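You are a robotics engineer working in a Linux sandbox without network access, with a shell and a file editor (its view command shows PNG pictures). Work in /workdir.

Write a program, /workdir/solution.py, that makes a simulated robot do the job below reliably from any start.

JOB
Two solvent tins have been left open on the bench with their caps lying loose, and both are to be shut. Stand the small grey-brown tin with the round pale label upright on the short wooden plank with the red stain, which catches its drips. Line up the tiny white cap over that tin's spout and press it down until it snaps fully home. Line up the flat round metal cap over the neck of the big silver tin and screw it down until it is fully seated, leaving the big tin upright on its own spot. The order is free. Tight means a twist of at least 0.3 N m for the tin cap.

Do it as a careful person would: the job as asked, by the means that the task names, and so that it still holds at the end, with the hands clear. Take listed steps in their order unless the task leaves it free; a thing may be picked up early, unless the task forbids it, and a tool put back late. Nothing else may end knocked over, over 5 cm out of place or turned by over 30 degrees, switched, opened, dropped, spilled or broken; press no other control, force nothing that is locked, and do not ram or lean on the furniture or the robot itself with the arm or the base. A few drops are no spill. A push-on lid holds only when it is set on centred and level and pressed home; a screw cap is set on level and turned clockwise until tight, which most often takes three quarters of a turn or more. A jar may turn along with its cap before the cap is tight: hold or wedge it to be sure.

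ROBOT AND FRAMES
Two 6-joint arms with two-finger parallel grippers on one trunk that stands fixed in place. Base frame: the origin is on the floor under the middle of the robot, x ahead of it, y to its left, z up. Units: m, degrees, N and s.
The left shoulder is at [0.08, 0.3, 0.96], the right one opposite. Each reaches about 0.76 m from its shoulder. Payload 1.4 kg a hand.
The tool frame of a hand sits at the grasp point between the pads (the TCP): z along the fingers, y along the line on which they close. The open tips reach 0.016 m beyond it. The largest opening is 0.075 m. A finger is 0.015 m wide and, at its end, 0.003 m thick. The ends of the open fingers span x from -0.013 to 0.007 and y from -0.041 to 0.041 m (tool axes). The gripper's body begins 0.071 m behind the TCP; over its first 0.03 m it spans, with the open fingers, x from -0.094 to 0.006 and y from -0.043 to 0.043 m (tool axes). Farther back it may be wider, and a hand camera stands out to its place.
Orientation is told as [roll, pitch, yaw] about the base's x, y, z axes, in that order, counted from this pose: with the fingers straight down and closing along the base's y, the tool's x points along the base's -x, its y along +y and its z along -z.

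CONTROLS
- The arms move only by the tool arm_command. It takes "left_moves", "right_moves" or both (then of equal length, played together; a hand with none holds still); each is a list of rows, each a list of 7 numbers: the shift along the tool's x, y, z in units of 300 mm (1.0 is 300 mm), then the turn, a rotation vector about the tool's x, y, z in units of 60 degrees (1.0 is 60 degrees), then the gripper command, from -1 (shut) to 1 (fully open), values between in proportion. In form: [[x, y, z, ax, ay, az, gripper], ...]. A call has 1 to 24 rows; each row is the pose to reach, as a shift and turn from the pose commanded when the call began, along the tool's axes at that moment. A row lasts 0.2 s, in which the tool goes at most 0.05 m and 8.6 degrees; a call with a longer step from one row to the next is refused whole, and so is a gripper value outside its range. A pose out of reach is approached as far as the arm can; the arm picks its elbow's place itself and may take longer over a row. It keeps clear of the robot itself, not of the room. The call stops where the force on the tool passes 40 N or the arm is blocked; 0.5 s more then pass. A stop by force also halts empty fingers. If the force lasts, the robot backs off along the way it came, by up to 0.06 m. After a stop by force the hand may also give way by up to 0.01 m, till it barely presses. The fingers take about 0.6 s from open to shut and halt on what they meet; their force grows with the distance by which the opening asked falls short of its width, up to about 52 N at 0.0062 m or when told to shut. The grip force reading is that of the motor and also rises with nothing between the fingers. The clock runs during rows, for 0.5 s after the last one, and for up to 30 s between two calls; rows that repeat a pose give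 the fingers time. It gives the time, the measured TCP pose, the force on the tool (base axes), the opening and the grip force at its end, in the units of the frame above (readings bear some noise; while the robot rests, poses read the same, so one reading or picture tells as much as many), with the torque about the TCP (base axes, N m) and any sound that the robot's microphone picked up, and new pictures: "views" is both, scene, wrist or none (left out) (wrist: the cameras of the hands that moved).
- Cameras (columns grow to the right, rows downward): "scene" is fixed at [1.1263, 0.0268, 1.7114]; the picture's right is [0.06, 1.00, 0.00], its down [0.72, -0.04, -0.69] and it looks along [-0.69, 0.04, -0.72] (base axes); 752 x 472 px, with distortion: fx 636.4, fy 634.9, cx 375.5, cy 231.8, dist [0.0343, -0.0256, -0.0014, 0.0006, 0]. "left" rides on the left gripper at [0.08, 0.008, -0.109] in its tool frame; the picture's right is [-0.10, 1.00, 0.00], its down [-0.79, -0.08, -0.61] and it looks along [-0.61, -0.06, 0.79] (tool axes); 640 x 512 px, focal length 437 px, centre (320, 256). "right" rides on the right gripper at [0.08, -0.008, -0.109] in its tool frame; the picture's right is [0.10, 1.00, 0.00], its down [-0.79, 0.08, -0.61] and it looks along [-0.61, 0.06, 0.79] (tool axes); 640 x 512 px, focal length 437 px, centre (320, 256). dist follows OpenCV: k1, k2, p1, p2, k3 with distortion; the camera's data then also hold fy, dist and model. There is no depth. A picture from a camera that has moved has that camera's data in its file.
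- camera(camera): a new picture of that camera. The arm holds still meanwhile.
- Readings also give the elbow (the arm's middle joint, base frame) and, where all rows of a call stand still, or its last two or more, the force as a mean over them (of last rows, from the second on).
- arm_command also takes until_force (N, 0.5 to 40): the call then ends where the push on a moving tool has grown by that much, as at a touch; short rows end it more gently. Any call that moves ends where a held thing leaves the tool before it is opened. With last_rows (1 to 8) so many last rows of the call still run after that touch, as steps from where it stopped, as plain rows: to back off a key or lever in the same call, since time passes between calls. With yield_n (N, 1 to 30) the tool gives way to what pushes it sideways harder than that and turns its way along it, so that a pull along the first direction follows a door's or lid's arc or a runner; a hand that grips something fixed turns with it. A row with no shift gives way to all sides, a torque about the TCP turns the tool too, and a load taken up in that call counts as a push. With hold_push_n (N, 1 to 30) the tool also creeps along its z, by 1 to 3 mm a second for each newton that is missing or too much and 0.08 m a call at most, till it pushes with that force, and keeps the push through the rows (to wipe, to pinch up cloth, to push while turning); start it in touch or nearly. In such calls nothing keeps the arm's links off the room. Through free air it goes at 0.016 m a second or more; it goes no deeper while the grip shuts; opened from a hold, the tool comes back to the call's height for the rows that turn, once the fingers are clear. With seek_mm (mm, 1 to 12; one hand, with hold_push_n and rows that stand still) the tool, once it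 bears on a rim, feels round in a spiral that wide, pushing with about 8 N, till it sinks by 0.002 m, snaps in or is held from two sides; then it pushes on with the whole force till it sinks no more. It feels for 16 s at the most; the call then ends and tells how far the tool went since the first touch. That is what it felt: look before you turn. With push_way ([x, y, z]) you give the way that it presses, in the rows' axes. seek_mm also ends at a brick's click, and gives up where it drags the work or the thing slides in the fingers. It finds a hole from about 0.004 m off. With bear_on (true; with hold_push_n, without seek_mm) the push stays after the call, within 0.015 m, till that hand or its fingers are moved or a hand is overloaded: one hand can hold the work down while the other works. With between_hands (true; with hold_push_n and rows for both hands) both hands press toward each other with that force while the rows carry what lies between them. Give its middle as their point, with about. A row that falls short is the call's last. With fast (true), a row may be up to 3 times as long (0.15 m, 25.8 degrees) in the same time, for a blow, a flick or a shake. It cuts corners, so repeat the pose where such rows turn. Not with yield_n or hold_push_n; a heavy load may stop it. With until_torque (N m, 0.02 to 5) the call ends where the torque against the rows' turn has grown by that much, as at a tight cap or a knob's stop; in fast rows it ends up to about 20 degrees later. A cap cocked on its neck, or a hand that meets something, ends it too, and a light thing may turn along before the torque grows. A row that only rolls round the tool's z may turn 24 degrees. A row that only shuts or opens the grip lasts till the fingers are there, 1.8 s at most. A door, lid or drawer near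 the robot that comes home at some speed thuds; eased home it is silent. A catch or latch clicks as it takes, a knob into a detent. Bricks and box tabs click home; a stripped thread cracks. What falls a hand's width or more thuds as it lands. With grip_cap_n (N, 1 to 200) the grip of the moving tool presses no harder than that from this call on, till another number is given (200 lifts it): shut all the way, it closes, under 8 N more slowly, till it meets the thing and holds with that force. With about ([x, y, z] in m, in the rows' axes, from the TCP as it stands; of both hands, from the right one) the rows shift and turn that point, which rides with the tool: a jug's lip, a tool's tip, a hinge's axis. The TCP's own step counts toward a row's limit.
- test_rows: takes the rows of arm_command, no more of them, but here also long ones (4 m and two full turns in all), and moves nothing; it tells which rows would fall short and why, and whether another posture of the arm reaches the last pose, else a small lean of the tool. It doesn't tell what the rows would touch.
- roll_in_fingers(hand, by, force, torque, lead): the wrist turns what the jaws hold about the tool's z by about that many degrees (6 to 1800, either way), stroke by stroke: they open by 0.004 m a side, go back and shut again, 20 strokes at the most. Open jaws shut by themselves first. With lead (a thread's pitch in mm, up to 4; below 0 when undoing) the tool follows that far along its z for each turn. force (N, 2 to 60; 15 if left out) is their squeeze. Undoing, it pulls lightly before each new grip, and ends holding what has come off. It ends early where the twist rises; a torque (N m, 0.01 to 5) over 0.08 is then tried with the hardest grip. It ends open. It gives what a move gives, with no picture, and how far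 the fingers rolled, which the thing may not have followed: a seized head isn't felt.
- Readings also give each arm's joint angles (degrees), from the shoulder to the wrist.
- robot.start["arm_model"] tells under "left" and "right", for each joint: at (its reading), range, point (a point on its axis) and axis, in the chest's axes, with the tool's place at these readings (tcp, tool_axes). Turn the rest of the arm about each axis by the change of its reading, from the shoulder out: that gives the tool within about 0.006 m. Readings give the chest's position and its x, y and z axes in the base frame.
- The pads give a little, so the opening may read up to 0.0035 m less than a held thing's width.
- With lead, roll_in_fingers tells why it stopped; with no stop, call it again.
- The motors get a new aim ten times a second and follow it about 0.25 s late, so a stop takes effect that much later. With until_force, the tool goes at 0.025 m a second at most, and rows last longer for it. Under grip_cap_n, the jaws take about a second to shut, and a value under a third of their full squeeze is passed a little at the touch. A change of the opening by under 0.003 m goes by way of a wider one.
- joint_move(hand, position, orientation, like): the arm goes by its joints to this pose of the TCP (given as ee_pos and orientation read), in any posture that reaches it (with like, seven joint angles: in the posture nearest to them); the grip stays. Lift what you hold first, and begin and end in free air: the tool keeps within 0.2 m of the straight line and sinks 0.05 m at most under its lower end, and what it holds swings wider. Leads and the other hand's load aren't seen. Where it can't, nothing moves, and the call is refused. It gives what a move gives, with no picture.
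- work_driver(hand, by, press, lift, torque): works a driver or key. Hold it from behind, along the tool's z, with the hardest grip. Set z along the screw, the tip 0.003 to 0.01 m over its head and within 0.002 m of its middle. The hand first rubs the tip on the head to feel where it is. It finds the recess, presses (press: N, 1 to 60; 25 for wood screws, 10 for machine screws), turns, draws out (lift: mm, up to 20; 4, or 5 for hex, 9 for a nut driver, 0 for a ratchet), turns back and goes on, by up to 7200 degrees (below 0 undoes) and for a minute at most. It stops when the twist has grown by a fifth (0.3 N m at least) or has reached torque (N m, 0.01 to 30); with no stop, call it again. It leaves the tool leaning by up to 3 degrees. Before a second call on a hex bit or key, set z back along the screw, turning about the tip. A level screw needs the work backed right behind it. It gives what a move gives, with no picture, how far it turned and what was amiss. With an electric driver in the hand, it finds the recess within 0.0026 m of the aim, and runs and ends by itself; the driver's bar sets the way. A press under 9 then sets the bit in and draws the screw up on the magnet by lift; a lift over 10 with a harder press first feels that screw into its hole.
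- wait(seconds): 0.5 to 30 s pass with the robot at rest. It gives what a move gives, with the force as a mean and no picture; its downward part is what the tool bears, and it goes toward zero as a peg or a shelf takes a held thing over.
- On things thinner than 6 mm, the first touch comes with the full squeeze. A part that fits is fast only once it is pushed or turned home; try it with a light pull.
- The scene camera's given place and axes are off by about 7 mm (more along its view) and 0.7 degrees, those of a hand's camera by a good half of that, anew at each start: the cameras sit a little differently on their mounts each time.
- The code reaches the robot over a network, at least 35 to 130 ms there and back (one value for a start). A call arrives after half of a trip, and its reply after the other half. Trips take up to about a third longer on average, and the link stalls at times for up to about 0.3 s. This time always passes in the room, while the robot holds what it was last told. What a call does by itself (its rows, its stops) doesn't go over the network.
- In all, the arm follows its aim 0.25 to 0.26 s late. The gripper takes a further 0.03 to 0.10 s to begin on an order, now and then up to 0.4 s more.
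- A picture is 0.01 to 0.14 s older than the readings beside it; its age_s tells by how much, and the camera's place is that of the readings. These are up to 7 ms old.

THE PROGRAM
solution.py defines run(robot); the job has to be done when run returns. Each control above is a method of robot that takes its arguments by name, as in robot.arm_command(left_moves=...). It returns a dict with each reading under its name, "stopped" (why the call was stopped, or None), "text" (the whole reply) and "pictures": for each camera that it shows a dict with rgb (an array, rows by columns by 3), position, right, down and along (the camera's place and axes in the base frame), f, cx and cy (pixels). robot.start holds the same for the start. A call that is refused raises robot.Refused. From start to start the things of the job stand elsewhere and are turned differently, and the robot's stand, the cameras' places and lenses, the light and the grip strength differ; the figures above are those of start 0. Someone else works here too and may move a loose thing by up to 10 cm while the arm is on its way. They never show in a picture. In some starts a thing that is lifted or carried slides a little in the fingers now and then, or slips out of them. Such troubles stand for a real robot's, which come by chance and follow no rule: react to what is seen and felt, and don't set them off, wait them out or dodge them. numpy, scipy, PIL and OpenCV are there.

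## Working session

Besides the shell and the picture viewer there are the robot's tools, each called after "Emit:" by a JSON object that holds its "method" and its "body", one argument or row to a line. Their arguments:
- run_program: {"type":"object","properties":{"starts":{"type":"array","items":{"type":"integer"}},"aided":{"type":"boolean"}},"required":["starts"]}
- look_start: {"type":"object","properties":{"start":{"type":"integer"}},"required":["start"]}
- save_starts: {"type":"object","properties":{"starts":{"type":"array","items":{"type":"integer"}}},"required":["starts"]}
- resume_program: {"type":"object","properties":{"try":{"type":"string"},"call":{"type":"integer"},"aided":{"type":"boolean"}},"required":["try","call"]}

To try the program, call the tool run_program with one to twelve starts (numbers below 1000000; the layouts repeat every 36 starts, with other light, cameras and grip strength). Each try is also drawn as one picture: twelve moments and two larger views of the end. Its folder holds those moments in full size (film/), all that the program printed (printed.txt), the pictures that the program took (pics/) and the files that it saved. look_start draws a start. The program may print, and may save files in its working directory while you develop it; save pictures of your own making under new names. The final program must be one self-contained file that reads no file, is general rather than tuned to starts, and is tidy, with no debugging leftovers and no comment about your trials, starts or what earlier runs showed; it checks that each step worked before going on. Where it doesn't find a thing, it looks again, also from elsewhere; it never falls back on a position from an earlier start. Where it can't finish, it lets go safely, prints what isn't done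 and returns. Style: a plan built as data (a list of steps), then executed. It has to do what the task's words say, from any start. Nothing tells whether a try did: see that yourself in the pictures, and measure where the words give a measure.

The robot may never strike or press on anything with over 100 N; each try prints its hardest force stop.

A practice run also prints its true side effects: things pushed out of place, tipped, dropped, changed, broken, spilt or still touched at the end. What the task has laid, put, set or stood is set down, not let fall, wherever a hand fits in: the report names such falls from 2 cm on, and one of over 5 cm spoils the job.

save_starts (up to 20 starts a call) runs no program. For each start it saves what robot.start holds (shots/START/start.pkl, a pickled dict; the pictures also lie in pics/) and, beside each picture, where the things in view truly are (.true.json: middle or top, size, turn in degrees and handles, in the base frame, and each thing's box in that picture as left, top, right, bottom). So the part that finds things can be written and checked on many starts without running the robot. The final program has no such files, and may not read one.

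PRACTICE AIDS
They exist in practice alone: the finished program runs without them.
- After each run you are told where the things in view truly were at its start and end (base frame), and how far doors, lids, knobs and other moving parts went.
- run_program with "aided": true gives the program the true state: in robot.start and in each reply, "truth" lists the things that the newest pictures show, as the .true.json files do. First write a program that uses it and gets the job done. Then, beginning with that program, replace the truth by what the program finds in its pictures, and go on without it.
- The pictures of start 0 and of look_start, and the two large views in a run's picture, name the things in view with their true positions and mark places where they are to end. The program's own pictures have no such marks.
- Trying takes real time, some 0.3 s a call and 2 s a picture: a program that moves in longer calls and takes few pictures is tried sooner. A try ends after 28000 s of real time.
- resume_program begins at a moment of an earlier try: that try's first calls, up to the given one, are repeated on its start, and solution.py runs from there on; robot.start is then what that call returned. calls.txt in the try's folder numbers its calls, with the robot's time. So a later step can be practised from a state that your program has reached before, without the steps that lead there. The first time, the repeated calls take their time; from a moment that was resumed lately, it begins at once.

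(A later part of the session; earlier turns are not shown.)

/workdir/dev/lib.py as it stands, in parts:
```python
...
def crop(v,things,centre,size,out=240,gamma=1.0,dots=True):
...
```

Emit:
{"method": "run_program", "body": {
  "starts": [444421,180111,279976,32443,800001,545449,94552,650899,120010,936025,363664,54031],
  "aided": false
}}

```text
start 444421: the program ran to its end; ended at 718 s after 429 calls; force stops 0; side effects: none; picture: runs/052_start444421/film.png
truly, at the start (base frame, m): naphtha tin middle [0.62, 0.03, 0.962], turned -90.0 degrees; finish test plank middle [0.667, 0.173, 0.91], turned -100.0 degrees; thinner tin middle [0.64, -0.17, 0.993], turned -90.0 degrees; spout cap middle [0.57, 0.1, 0.908], turned -90.0 degrees; tin cap middle [0.58, -0.07, 0.906], turned -90.0 degrees; nine volt battery middle [0.81, 0.185, 0.924], turned -90.0 degrees; grimy bridge cover middle [0.825, 0.35, 0.908], turned -78.0 degrees; spare pickup middle [0.83, 0.25, 0.908], turned -82.0 degrees; solder spool middle [0.82, -0.18, 0.917], turned -150.0 degrees
truly, at the end (base frame, m): naphtha tin middle [0.669, 0.173, 0.982], turned -102.0 degrees; finish test plank middle [0.667, 0.173, 0.91], turned -100.0 degrees; thinner tin middle [0.639, -0.17, 0.993], turned -89.0 degrees; tin cap middle [0.64, -0.195, 1.083], turned 15.0 degrees; spout cap middle [0.669, 0.173, 1.04], turned -108.0 degrees
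truly, parts that move: cleaner start button slides from 0 (shut) to 3 (open) mm: -0 at the start, -0 to -0 on the way, -0 at the end; heat dial turns from 0 (shut) to 240 (open) degrees: 0 at the start, 0 to 0 on the way, 0 at the end
Trouble with 'stand the small tin on the plank': the plank is not where it was seen.

start 180111: the program ran to its end; ended at 699 s after 424 calls; force stops 0; side effects: none; picture: runs/052_start180111/film.png
truly, at the start (base frame, m): naphtha tin middle [0.62, -0.02, 0.962], turned -90.0 degrees; finish test plank middle [0.614, 0.222, 0.91], turned 56.0 degrees; thinner tin middle [0.64, -0.22, 0.993], turned -90.0 degrees; tin cap middle [0.58, -0.12, 0.906], turned -90.0 degrees; spout cap middle [0.57, 0.05, 0.908], turned -90.0 degrees; grimy bridge cover middle [0.825, 0.3, 0.908], turned -78.0 degrees; solder spool middle [0.82, -0.23, 0.917], turned -150.0 degrees; spare pickup middle [0.83, 0.2, 0.908], turned -82.0 degrees; nine volt battery middle [0.81, 0.135, 0.924], turned -90.0 degrees
truly, at the end (base frame, m): naphtha tin middle [0.618, 0.222, 0.982], turned -97.0 degrees; finish test plank middle [0.614, 0.222, 0.91], turned 56.0 degrees; thinner tin middle [0.641, -0.221, 0.993], turned -88.0 degrees; spout cap middle [0.618, 0.222, 1.04], turned -106.0 degrees; tin cap middle [0.641, -0.246, 1.083], turned 16.0 degrees
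truly, parts that move: cleaner start button slides from 0 (shut) to 3 (open) mm: -0 at the start, -0 to -0 on the way, -0 at the end; heat dial turns from 0 (shut) to 240 (open) degrees: 0 at the start, 0 to 0 on the way, 0 at the end
Trouble with 'set the metal cap on the big tin's neck': the metal cap is not where it was seen.

start 279976: the program ran to its end; ended at 677 s after 413 calls; force stops 0; side effects: none; picture: runs/052_start279976/film.png
truly, at the start (base frame, m): naphtha tin middle [0.62, 0.03, 0.962], turned -90.0 degrees; finish test plank middle [0.622, 0.331, 0.91], turned 50.0 degrees; thinner tin middle [0.64, -0.17, 0.993], turned -90.0 degrees; tin cap middle [0.58, -0.07, 0.906], turned -90.0 degrees; nine volt battery middle [0.81, 0.185, 0.924], turned -90.0 degrees; grimy bridge cover middle [0.825, 0.35, 0.908], turned -78.0 degrees; spare pickup middle [0.83, 0.25, 0.908], turned -82.0 degrees; solder spool middle [0.82, -0.18, 0.917], turned -150.0 degrees
truly, at the end (base frame, m): naphtha tin middle [0.626, 0.332, 0.982], turned -87.0 degrees; finish test plank middle [0.622, 0.331, 0.91], turned 50.0 degrees; thinner tin middle [0.638, -0.17, 0.993], turned -89.0 degrees; spout cap middle [0.626, 0.332, 1.04], turned -90.0 degrees; tin cap middle [0.639, -0.195, 1.083], turned -18.0 degrees
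truly, parts that move: cleaner start button slides from 0 (shut) to 3 (open) mm: -0 at the start, -0 to -0 on the way, -0 at the end; heat dial turns from 0 (shut) to 240 (open) degrees: 0 at the start, 0 to 0 on the way, 0 at the end; meter dial turns from 0 (shut) to 100 (open) degrees: 0 at the start, 0 to 0 on the way, 0 at the end
Trouble with 'bring the big tin within reach of both hands': a move was stopped: stopped in row 3 (right hand): the held thing left the tool; the commanded pose is now the measured one.

start 32443: the program ran to its end; ended at 503 s after 319 calls; force stops 0; side effects: none; picture: runs/052_start32443/film.png
truly, at the start (base frame, m): naphtha tin middle [0.62, 0.08, 0.962], turned -90.0 degrees; finish test plank middle [0.589, 0.405, 0.91], turned 15.0 degrees; thinner tin middle [0.64, -0.12, 0.993], turned -90.0 degrees; spout cap middle [0.57, 0.15, 0.908], turned -90.0 degrees; tin cap middle [0.58, -0.02, 0.906], turned -90.0 degrees; nine volt battery middle [0.81, 0.235, 0.924], turned -90.0 degrees; spare pickup middle [0.83, 0.3, 0.908], turned -82.0 degrees; grimy bridge cover middle [0.825, 0.4, 0.908], turned -78.0 degrees
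truly, at the end (base frame, m): naphtha tin middle [0.593, 0.407, 0.982], turned -78.0 degrees; finish test plank middle [0.589, 0.405, 0.91], turned 15.0 degrees; thinner tin middle [0.638, -0.121, 0.993], turned -84.0 degrees; spout cap middle [0.593, 0.407, 1.04], turned -84.0 degrees; tin cap middle [0.641, -0.146, 1.083], turned -2.0 degrees
truly, parts that move: cleaner start button slides from 0 (shut) to 3 (open) mm: -0 at the start, -0 to -0 on the way, -0 at the end; heat dial turns from 0 (shut) to 240 (open) degrees: 0 at the start, 0 to 0 on the way, 0 at the end; meter dial turns from 0 (shut) to 100 (open) degrees: 0 at the start, 0 to 0 on the way, 0 at the end

start 800001: the program ran to its end; ended at 702 s after 455 calls; force stops 0; side effects: none; picture: runs/052_start800001/film.png
truly, at the start (base frame, m): naphtha tin middle [0.67, 0.08, 0.962], turned -90.0 degrees; finish test plank middle [0.747, 0.302, 0.91], turned -121.0 degrees; thinner tin middle [0.69, -0.12, 0.993], turned -90.0 degrees; tin cap middle [0.63, -0.02, 0.906], turned -90.0 degrees
truly, at the end (base frame, m): naphtha tin middle [0.748, 0.303, 0.982], turned -88.0 degrees; finish test plank middle [0.747, 0.302, 0.91], turned -121.0 degrees; thinner tin middle [0.693, -0.118, 0.993], turned -90.0 degrees; tin cap middle [0.693, -0.143, 1.083], turned -21.0 degrees; spout cap middle [0.748, 0.303, 1.04], turned -94.0 degrees
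truly, parts that move: cleaner start button slides from 0 (shut) to 3 (open) mm: -0 at the start, -0 to -0 on the way, -0 at the end; heat dial turns from 0 (shut) to 240 (open) degrees: 0 at the start, 0 to 0 on the way, 0 at the end
Trouble with 'press the white cap home on the small tin': the white cap is not where it was seen.

start 545449: the program ran to its end; ended at 492 s after 294 calls; force stops 0; side effects: none; picture: runs/052_start545449/film.png
truly, at the start (base frame, m): naphtha tin middle [0.57, 0.08, 0.962], turned -90.0 degrees; finish test plank middle [0.548, 0.291, 0.91], turned -157.0 degrees; thinner tin middle [0.59, -0.12, 0.993], turned -90.0 degrees; spout cap middle [0.52, 0.15, 0.908], turned -90.0 degrees; tin cap middle [0.53, -0.02, 0.906], turned -90.0 degrees; nine volt battery middle [0.76, 0.235, 0.924], turned -90.0 degrees; spare pickup middle [0.78, 0.3, 0.908], turned -82.0 degrees; grimy bridge cover middle [0.775, 0.4, 0.908], turned -78.0 degrees; red probe lead middle [0.803, 0.145, 0.903]
truly, at the end (base frame, m): naphtha tin middle [0.562, 0.29, 0.982], turned -91.0 degrees; finish test plank middle [0.548, 0.291, 0.91], turned -157.0 degrees; thinner tin middle [0.591, -0.124, 0.993], turned -84.0 degrees; spout cap middle [0.562, 0.29, 1.04], turned -99.0 degrees; tin cap middle [0.594, -0.148, 1.083], turned 6.0 degrees
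truly, parts that move: meter dial turns from 0 (shut) to 100 (open) degrees: 0 at the start, 0 to 0 on the way, 0 at the end; cleaner start button slides from 0 (shut) to 3 (open) mm: -0 at the start, -0 to -0 on the way, -0 at the end; heat dial turns from 0 (shut) to 240 (open) degrees: 0 at the start, 0 to 0 on the way, 0 at the end

start 94552: the program ran to its end; ended at 442 s after 277 calls; force stops 0; side effects: none; picture: runs/052_start94552/film.png
truly, at the start (base frame, m): naphtha tin middle [0.57, 0.03, 0.962], turned -90.0 degrees; finish test plank middle [0.543, 0.324, 0.91], turned -116.0 degrees; thinner tin middle [0.59, -0.17, 0.993], turned -90.0 degrees; tin cap middle [0.53, -0.07, 0.906], turned -90.0 degrees; grimy bridge cover middle [0.775, 0.35, 0.908], turned -78.0 degrees; nine volt battery middle [0.76, 0.185, 0.924], turned -90.0 degrees; spare pickup middle [0.78, 0.25, 0.908], turned -82.0 degrees; solder spool middle [0.77, -0.18, 0.917], turned -150.0 degrees; iron cord middle [0.805, -0.379, 0.906]; wiring block middle [0.78, -0.085, 0.916], turned -90.0 degrees; nine volt battery middle [0.82, 0.185, 0.924], turned -80.0 degrees
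truly, at the end (base frame, m): naphtha tin middle [0.551, 0.326, 0.982], turned -87.0 degrees; finish test plank middle [0.543, 0.324, 0.91], turned -116.0 degrees; thinner tin middle [0.588, -0.172, 0.993], turned -86.0 degrees; spout cap middle [0.551, 0.326, 1.04], turned -92.0 degrees; tin cap middle [0.589, -0.197, 1.083], turned 14.0 degrees
truly, parts that move: cleaner start button slides from 0 (shut) to 3 (open) mm: -0 at the start, -0 to -0 on the way, -0 at the end; heat dial turns from 0 (shut) to 240 (open) degrees: 0 at the start, 0 to 0 on the way, 0 at the end; meter dial turns from 0 (shut) to 100 (open) degrees: 0 at the start, 0 to 0 on the way, 0 at the end

start 650899: the program ran to its end; ended at 577 s after 364 calls; force stops 0; side effects: none; picture: runs/052_start650899/film.png
truly, at the start (base frame, m): naphtha tin middle [0.57, -0.02, 0.962], turned -90.0 degrees; finish test plank middle [0.51, 0.28, 0.91], turned -3.0 degrees; thinner tin middle [0.59, -0.22, 0.993], turned -90.0 degrees; tin cap middle [0.53, -0.12, 0.906], turned -90.0 degrees; solder spool middle [0.77, -0.23, 0.917], turned -150.0 degrees; wiring block middle [0.78, -0.135, 0.916], turned -90.0 degrees; iron cord middle [0.805, -0.429, 0.906]
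truly, at the end (base frame, m): naphtha tin middle [0.514, 0.279, 0.982], turned -94.0 degrees; finish test plank middle [0.51, 0.28, 0.91], turned -3.0 degrees; thinner tin middle [0.586, -0.218, 0.993], turned -89.0 degrees; spout cap middle [0.514, 0.279, 1.04], turned -73.0 degrees; tin cap middle [0.586, -0.243, 1.083], turned -19.0 degrees
truly, parts that move: heat dial turns from 0 (shut) to 240 (open) degrees: 0 at the start, 0 to 0 on the way, 0 at the end; meter dial turns from 0 (shut) to 100 (open) degrees: 0 at the start, 0 to 0 on the way, 0 at the end

start 120010: the program ran to its end; ended at 625 s after 384 calls; force stops 0; side effects: none; picture: runs/052_start120010/film.png
truly, at the start (base frame, m): naphtha tin middle [0.62, -0.02, 0.962], turned -90.0 degrees; finish test plank middle [0.641, 0.304, 0.91], turned 90.0 degrees; thinner tin middle [0.64, -0.22, 0.993], turned -90.0 degrees; tin cap middle [0.58, -0.12, 0.906], turned -90.0 degrees; spout cap middle [0.57, 0.05, 0.908], turned -90.0 degrees; grimy bridge cover middle [0.825, 0.3, 0.908], turned -78.0 degrees; solder spool middle [0.82, -0.23, 0.917], turned -150.0 degrees; spare pickup middle [0.83, 0.2, 0.908], turned -82.0 degrees; nine volt battery middle [0.81, 0.135, 0.924], turned -90.0 degrees
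truly, at the end (base frame, m): naphtha tin middle [0.643, 0.305, 0.982], turned -89.0 degrees; finish test plank middle [0.641, 0.304, 0.91], turned 90.0 degrees; thinner tin middle [0.644, -0.221, 0.993], turned -89.0 degrees; spout cap middle [0.643, 0.305, 1.04], turned -88.0 degrees; tin cap middle [0.645, -0.246, 1.083], turned 7.0 degrees
truly, parts that move: cleaner start button slides from 0 (shut) to 3 (open) mm: -0 at the start, -0 to -0 on the way, -0 at the end; ultrasonic cleaner lid turns from 0 (shut) to 98 (open) degrees: -0 at the start, -0 to -0 on the way, -0 at the end; heat dial turns from 0 (shut) to 240 (open) degrees: 0 at the start, 0 to 0 on the way, 0 at the end

start 936025: the program ran to its end; ended at 608 s after 370 calls; force stops 0; side effects: none; picture: runs/052_start936025/film.png
truly, at the start (base frame, m): naphtha tin middle [0.62, 0.03, 0.962], turned -90.0 degrees; finish test plank middle [0.611, 0.226, 0.91], turned -89.0 degrees; thinner tin middle [0.64, -0.17, 0.993], turned -90.0 degrees; spout cap middle [0.57, 0.1, 0.908], turned -90.0 degrees; tin cap middle [0.58, -0.07, 0.906], turned -90.0 degrees; nine volt battery middle [0.81, 0.185, 0.924], turned -90.0 degrees; grimy bridge cover middle [0.825, 0.35, 0.908], turned -78.0 degrees; spare pickup middle [0.83, 0.25, 0.908], turned -82.0 degrees; solder spool middle [0.82, -0.18, 0.917], turned -150.0 degrees
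truly, at the end (base frame, m): naphtha tin middle [0.613, 0.225, 0.982], turned -97.0 degrees; finish test plank middle [0.611, 0.226, 0.91], turned -89.0 degrees; thinner tin middle [0.637, -0.171, 0.993], turned -90.0 degrees; spout cap middle [0.613, 0.225, 1.04], turned -103.0 degrees; tin cap middle [0.637, -0.196, 1.083], turned -4.0 degrees
truly, parts that move: cleaner start button slides from 0 (shut) to 3 (open) mm: -0 at the start, -0 to -0 on the way, -0 at the end; heat dial turns from 0 (shut) to 240 (open) degrees: 0 at the start, 0 to 0 on the way, 0 at the end

start 363664: the program ran to its end; ended at 563 s after 355 calls; force stops 0; side effects: none; picture: runs/052_start363664/film.png
truly, at the start (base frame, m): naphtha tin middle [0.62, 0.03, 0.962], turned -90.0 degrees; finish test plank middle [0.597, 0.222, 0.91], turned 171.0 degrees; thinner tin middle [0.64, -0.17, 0.993], turned -90.0 degrees; tin cap middle [0.58, -0.07, 0.906], turned -90.0 degrees; nine volt battery middle [0.81, 0.185, 0.924], turned -90.0 degrees; grimy bridge cover middle [0.825, 0.35, 0.908], turned -78.0 degrees; spare pickup middle [0.83, 0.25, 0.908], turned -82.0 degrees; solder spool middle [0.82, -0.18, 0.917], turned -150.0 degrees
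truly, at the end (base frame, m): naphtha tin middle [0.602, 0.222, 0.982], turned -98.0 degrees; finish test plank middle [0.597, 0.222, 0.91], turned 171.0 degrees; thinner tin middle [0.641, -0.17, 0.993], turned -89.0 degrees; spout cap middle [0.602, 0.222, 1.04], turned -103.0 degrees; tin cap middle [0.641, -0.195, 1.083], turned 13.0 degrees
truly, parts that move: cleaner start button slides from 0 (shut) to 3 (open) mm: -0 at the start, -0 to -0 on the way, -0 at the end; heat dial turns from 0 (shut) to 240 (open) degrees: 0 at the start, 0 to 0 on the way, 0 at the end

start 54031: the program ran to its end; ended at 777 s after 506 calls; force stops 0; side effects: none; picture: runs/052_start54031/film.png
truly, at the start (base frame, m): naphtha tin middle [0.67, -0.02, 0.962], turned -90.0 degrees; finish test plank middle [0.598, 0.214, 0.91], turned -107.0 degrees; thinner tin middle [0.69, -0.22, 0.993], turned -90.0 degrees; tin cap middle [0.63, -0.12, 0.906], turned -90.0 degrees; spout cap middle [0.62, 0.05, 0.908], turned -90.0 degrees
truly, at the end (base frame, m): naphtha tin middle [0.6, 0.213, 0.982], turned -96.0 degrees; finish test plank middle [0.598, 0.214, 0.91], turned -107.0 degrees; thinner tin middle [0.692, -0.22, 0.993], turned -88.0 degrees; spout cap middle [0.6, 0.213, 1.04], turned -107.0 degrees; tin cap middle [0.693, -0.245, 1.083], turned -16.0 degrees
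truly, parts that move: heat dial turns from 0 (shut) to 240 (open) degrees: 0 at the start, 0 to 0 on the way, 0 at the end
```

```bash
cd /workdir && md5sum solution.py && ls runs | grep ^052 && ls runs/052_start444421 && ls runs/052_start444421/film && for d in runs/052_*; do echo "== $d"; cat $d/printed.txt; done
```

```text
03018e214217123d21ae1c4bea952c10  solution.py
052_start120010
052_start180111
052_start279976
052_start32443
052_start363664
052_start444421
052_start54031
052_start545449
052_start650899
052_start800001
052_start936025
052_start94552
calls.txt
film
film.png
pics
printed.txt
solution.py
00_0s.png
01_24s.png
02_72s.png
03_107s.png
04_136s.png
05_170s.png
06_215s.png
07_282s.png
08_351s.png
09_490s.png
10_611s.png
11_718s.png
== runs/052_start120010
== runs/052_start180111
Trouble with 'set the metal cap on the big tin's neck': the metal cap is not where it was seen.
== runs/052_start279976
Trouble with 'bring the big tin within reach of both hands': a move was stopped: stopped in row 3 (right hand): the held thing left the tool; the commanded pose is now the measured one.
== runs/052_start32443
== runs/052_start363664
== runs/052_start444421
Trouble with 'stand the small tin on the plank': the plank is not where it was seen.
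== runs/052_start54031
== runs/052_start545449
== runs/052_start650899
== runs/052_start800001
Trouble with 'press the white cap home on the small tin': the white cap is not where it was seen.
== runs/052_start936025
== runs/052_start94552
```

View /workdir/runs/052_start279976/film.png

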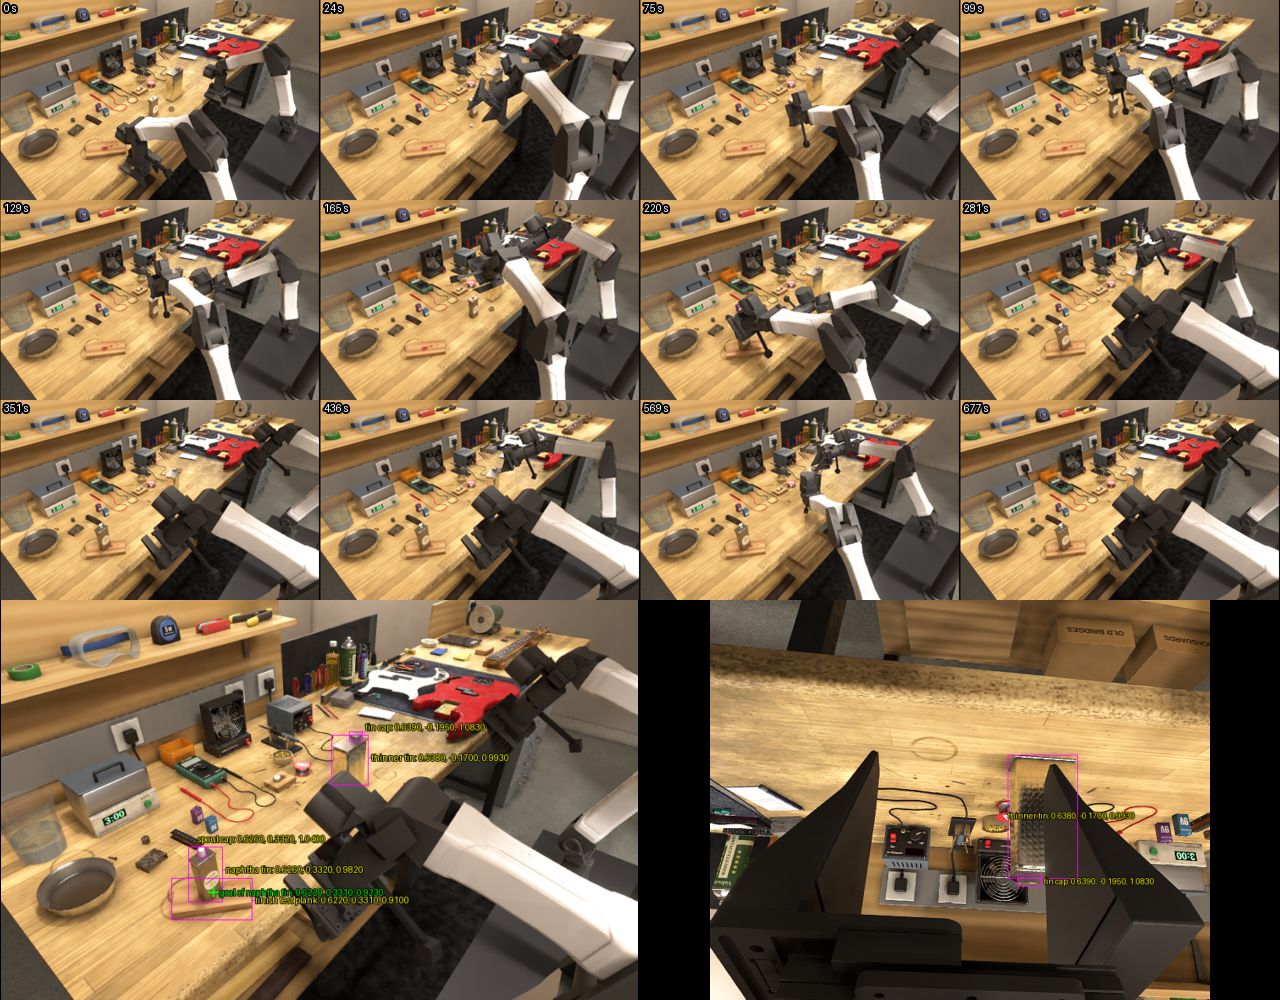

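```bash
cd /workdir && python3 - <<'E'
from PIL import Image, ImageDraw
import glob
ds=sorted(glob.glob('runs/052_start*'))
W,H=640,400
for part in range(2):
    sheet=Image.new('RGB',(W*3,H*2))
    for i,d in enumerate(ds[part*6:part*6+6]):
        im=Image.open(d+'/film.png').convert('RGB').crop((0,600,640,1000))
        ImageDraw.Draw(im).text((5,5),d.split('start')[1],fill=(255,0,0))
        sheet.paste(im,((i%3)*W,(i//3)*H))
    sheet.save(f'dev/ends_052_{part}.png')
E
grep -n "plank\b" solution.py | head -60
```

```text
1:"""Shut two solvent tins: snap the white cap on the small one and stand it on the plank, screw the metal cap on the big one.
571:    Thing("plank", [Box(0.16, 0.07, 0, PLANK_TOP)]),
700:        found[name] = best_of([found[name], locate(name, views, bench + PLANK_TOP, around(found["plank"], 0.09))])
917:LEAST_SUPPORT = {"white cap": 0.5, "metal cap": 0.45, "plank": 0.5, "big tin": 0.38, "small tin": 0.33}  # in one picture
1201:    room.travel(arm, [pose for pose in poses if room.allows(arm, pose, near=["bench", "plank"], gap=0, spare=0)])
1258:                    if can_take(job, arm, pose, name, ["bench", "plank"]):
1274:                and all(can_take(job, arm, pose, name, ["bench", "plank", tin.name]) for pose in (start, end))):
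1386:# ---------------------------------------------------------------- the small tin and the plank
1388:def tin_on_plank(job):
1389:    if "small tin" not in job.things or "plank" not in job.things:
1391:    plank = job.things["plank"]
1392:    return (np.abs((job.things["small tin"].place - plank.point([0, 0, PLANK_TOP])) @ plank.axes) < [0.03, 0.012, 0.006]).all()
1395:def poses_on_plank(job, arm, pose, foot, reserve=0):
1396:    """Poses that stand a tin, whose foot is at `foot` while the hand is in `pose`, on the middle of the plank,
1398:    middle = job.things["plank"].point([0, 0, PLANK_TOP])
1403:                job.allows(arm, moved(there, up * UP), WIDEST, ["plank", "small tin"]) for up in (0, LIFT)):
1414:                and next(poses_on_plank(job, arm, pose, tin.place, reserve), None)):
1416:    raise Trouble("no hand can take the small tin to the plank")
1431:                if abs(by) > 3 and job.allows(arm, tipped(arm.goal, by), near=["plank"], spare=-1)]
1438:def stand_tin_on_plank(job):
1444:    pose = next(poses_on_plank(job, arm, arm.goal, arm.goal[0] + arm.goal[1] @ arm.held.place), None)
1446:        raise Trouble("the plank is out of reach")
1448:    job.watch(helper, job.things["plank"].place + 0.05 * UP, pose[1][:, 1], nearest=0.27)
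1449:    job.confirm(helper, "plank")
1660:    Step("stand the small tin on the plank", True,
1661:         seen("small tin", "plank"), stand_tin_on_plank, tin_on_plank),
```

View /workdir/dev/ends_052_0.png

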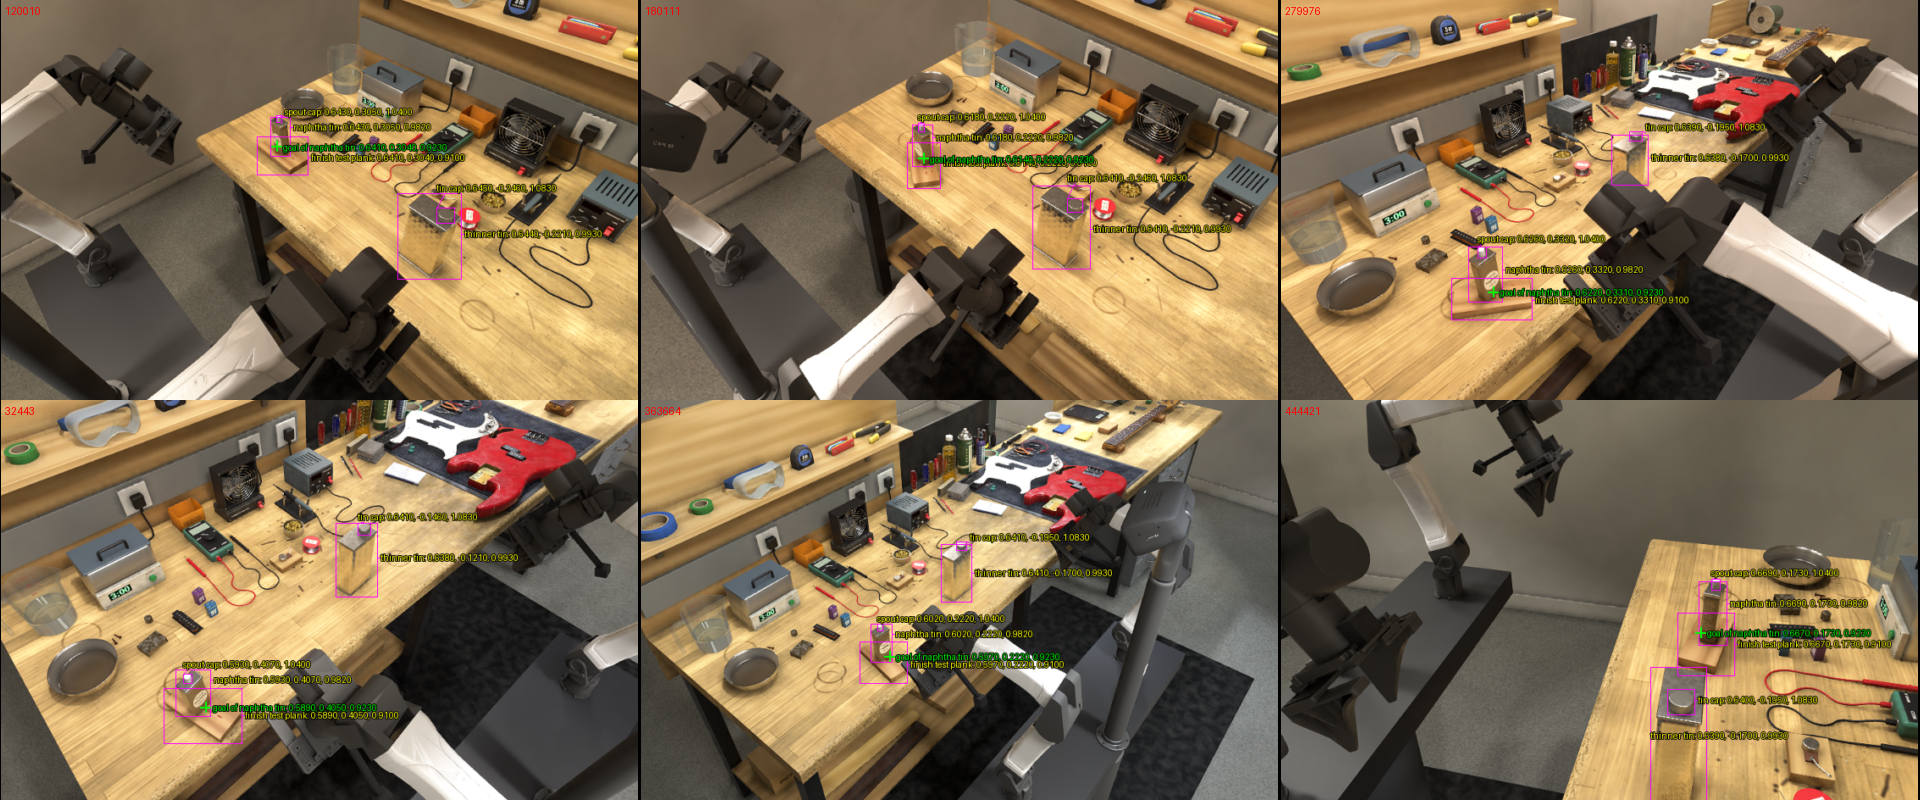

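View /workdir/dev/ends_052_1.png

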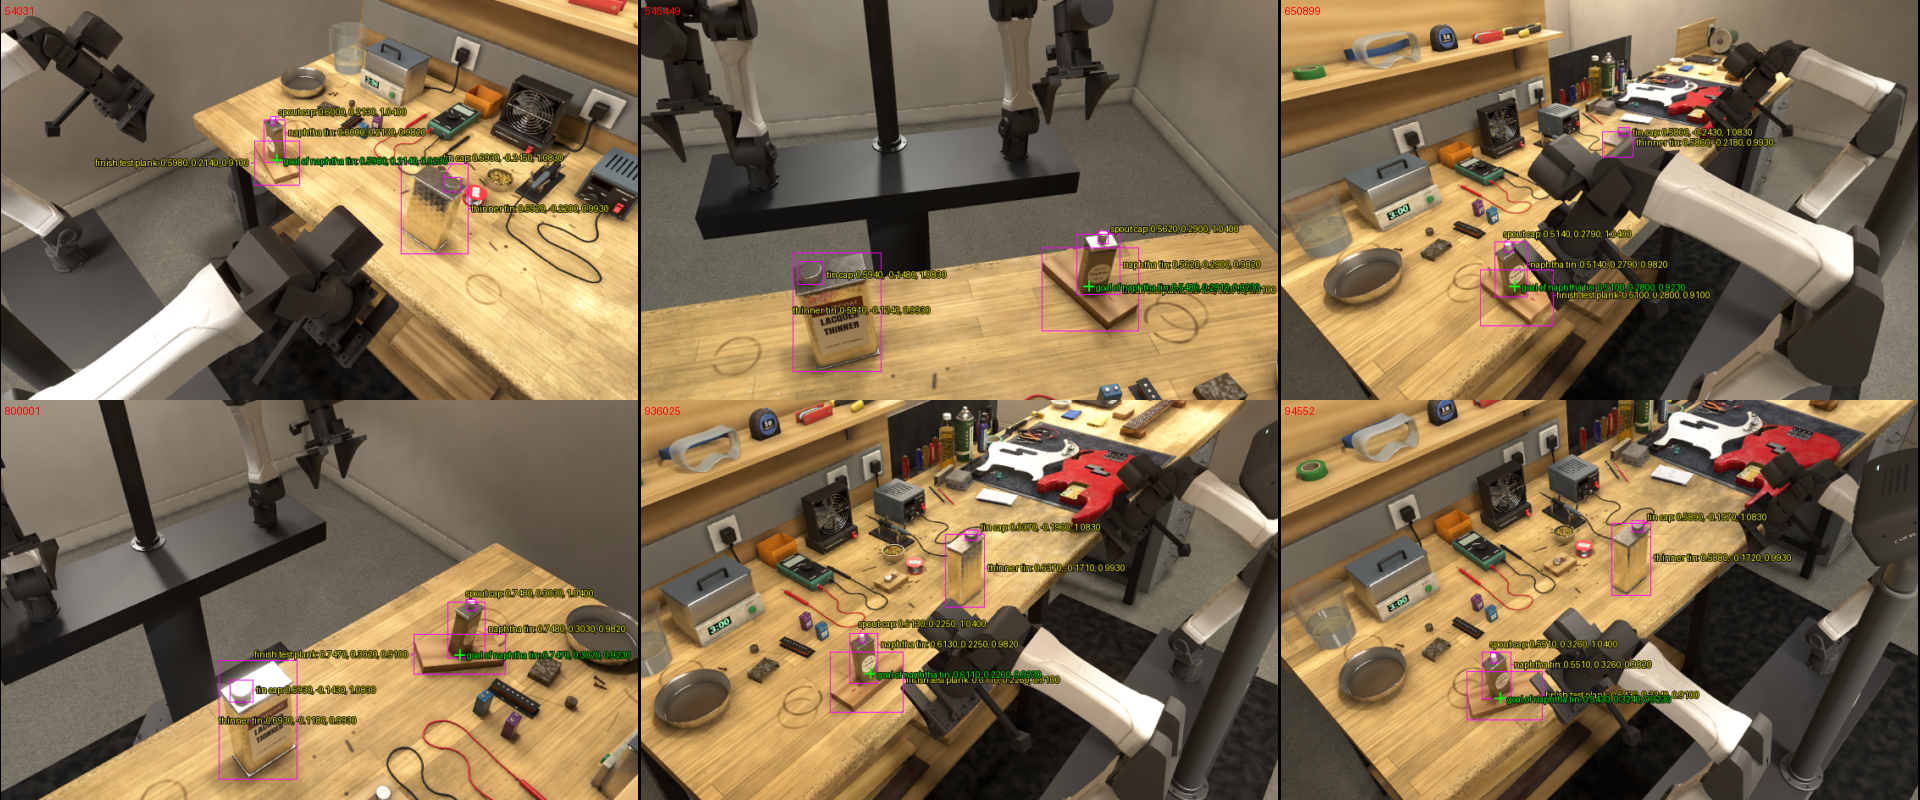

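```bash
cd /workdir && grep -n "def confirm" -A22 solution.py; for s in 180111 800001 444421; do echo "== $s"; ls runs/052_start$s/pics | grep scene.png | tr '\n' ' '; echo; ls runs/052_start$s/film | tr '\n' ' '; echo; done; head -5 runs/052_start800001/calls.txt | cut -c1-200
```

```text
1069:    def confirm(self, arm, name, strict=True):
1070-        """Look whether a thing is still in its place, and take over its sideways shift.
1071-        A doubt about a place is raised once: if the thing is then found there again, it is there."""
1072-        view, thing = self.unhidden(arm.look()), self.things[name]
1073-        seen = match(thing, view, (0.004, 0.0025))
1074-        if seen.support < (LEAST_SUPPORT[name] if strict else 0.2):
1075-            if all(np.linalg.norm(thing.place - place) > 0.005 for place in self.doubted):
1076-                self.doubted.append(thing.place)
1077-                raise Trouble(f"the {name} is not where it was seen")
1078-        level = across_sight(view, thing.place)[0]
1079-        shift = level * (level @ (seen.place - thing.place))
1080-        self.things[name] = thing.at(thing.place + shift)
1081-        return shift
1082-
1083-    def unhidden(self, view, loads=True):
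1084-        """A picture without what the other hand's nearer finger, or a thing in a hand, hides."""
1085-        solids = []
1086-        for arm in self.arms:
1087-            place, axes = arm.pose()
1088-            if arm.hand != view.hand:
1089-                side = np.sign((view.eye - place) @ axes[:, 1])
1090-                solids += [place + part @ axes.T for part in finger_parts(arm.opening, side)]
1091-            if loads and arm.held is not None:
== 180111
000_scene.png 
00_0s.png 01_24s.png 02_65s.png 03_101s.png 04_131s.png 05_164s.png 06_207s.png 07_262s.png 08_335s.png 09_461s.png 10_572s.png 11_699s.png 
== 800001
000_scene.png 
00_0s.png 01_25s.png 02_72s.png 03_104s.png 04_133s.png 05_171s.png 06_220s.png 07_280s.png 08_356s.png 09_462s.png 10_575s.png 11_702s.png 
== 444421
000_scene.png 
00_0s.png 01_24s.png 02_72s.png 03_107s.png 04_136s.png 05_170s.png 06_215s.png 07_282s.png 08_351s.png 09_490s.png 10_611s.png 11_718s.png 
1 1.8 s arm_command
2 3.0 s joint_move
3 4.8 s arm_command
4 6.0 s joint_move
5 8.2 s arm_command
```

```bash
cd /workdir && python3 - <<'E'
from PIL import Image, ImageDraw
import glob
for s,frames in (('800001',[0,1,2,3,4,5]),('180111',[0,6,7,8,9,10])):
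    fs=sorted(glob.glob(f'runs/052_start{s}/film/*.png'))
    ims=[Image.open(fs[i]).convert('RGB') for i in frames]
    W,H=ims[0].size
    print(W,H)
    sheet=Image.new('RGB',(W*3,H*2))
    for k,(i,im) in enumerate(zip(frames,ims)):
        ImageDraw.Draw(im).text((5,5),fs[i].split('/')[-1],fill=(255,0,0))
        sheet.paste(im,((k%3)*W,(k//3)*H))
    sheet.save(f'dev/doubt_{s}.png')
E
```

```text
640 400
640 400
```

View /workdir/dev/doubt_800001.png

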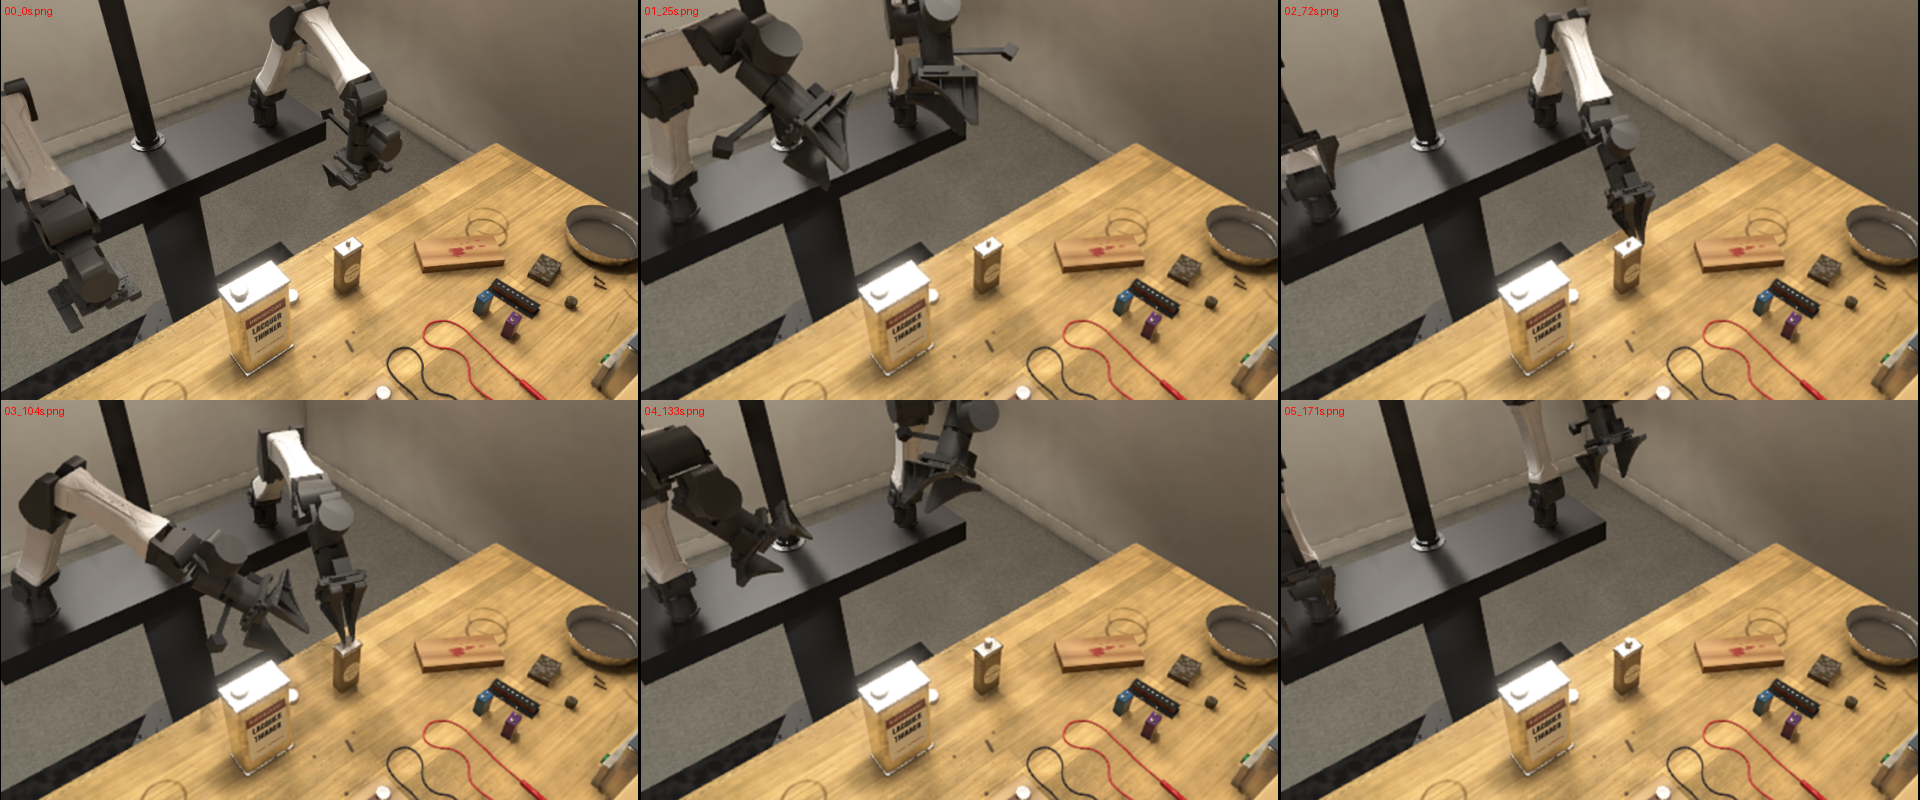

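View /workdir/dev/doubt_180111.png

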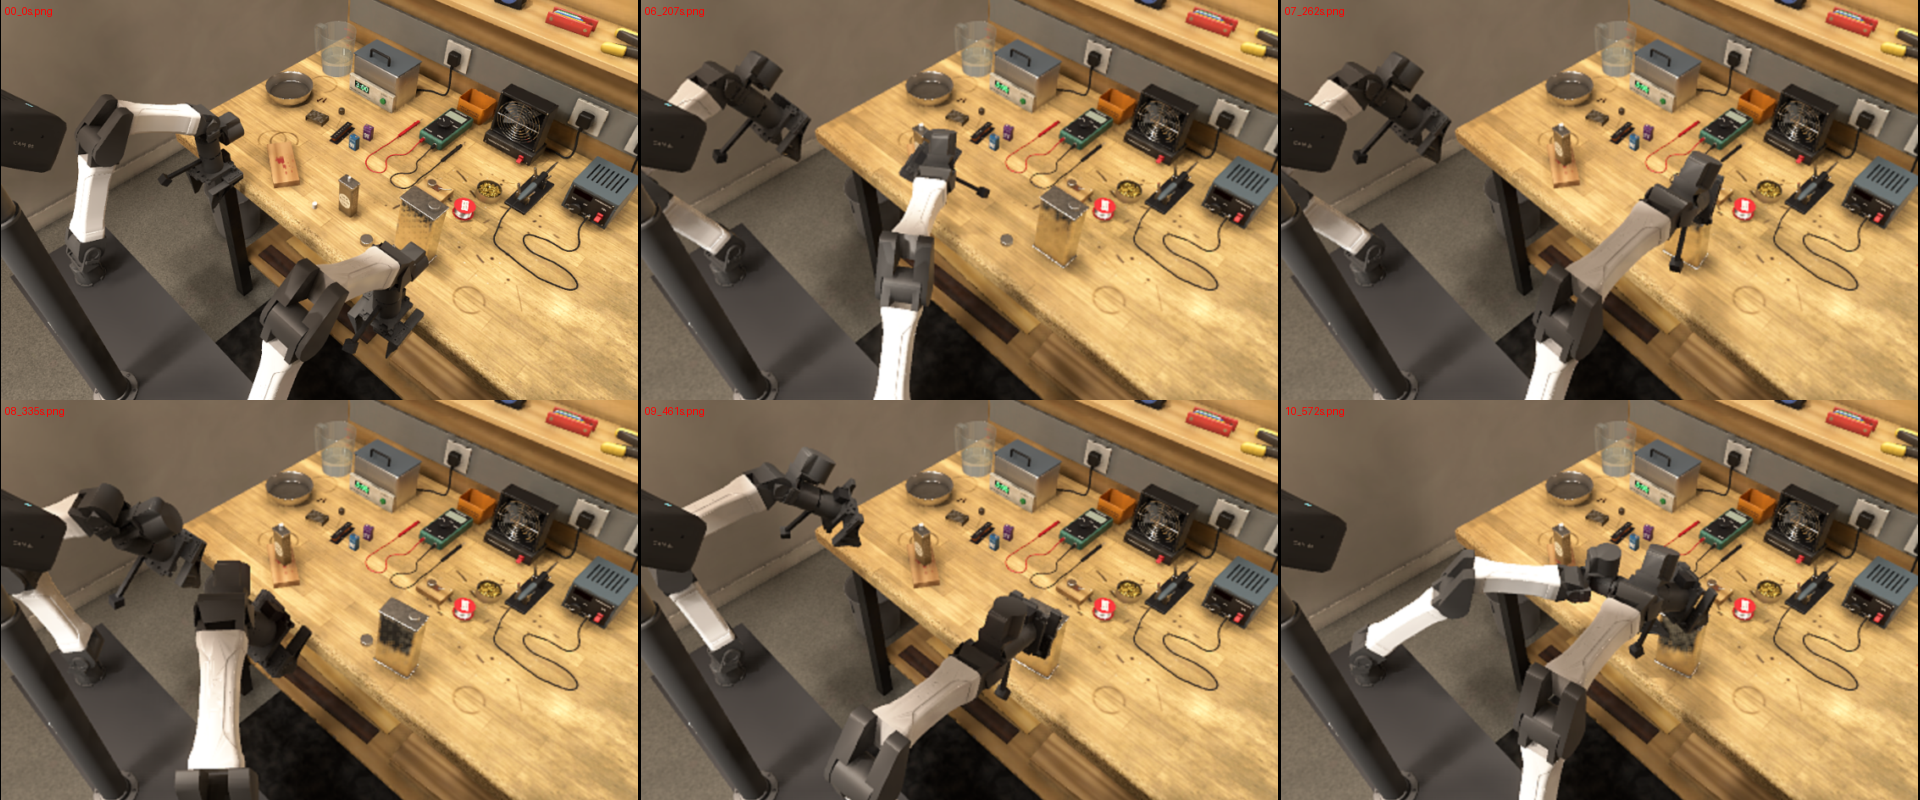

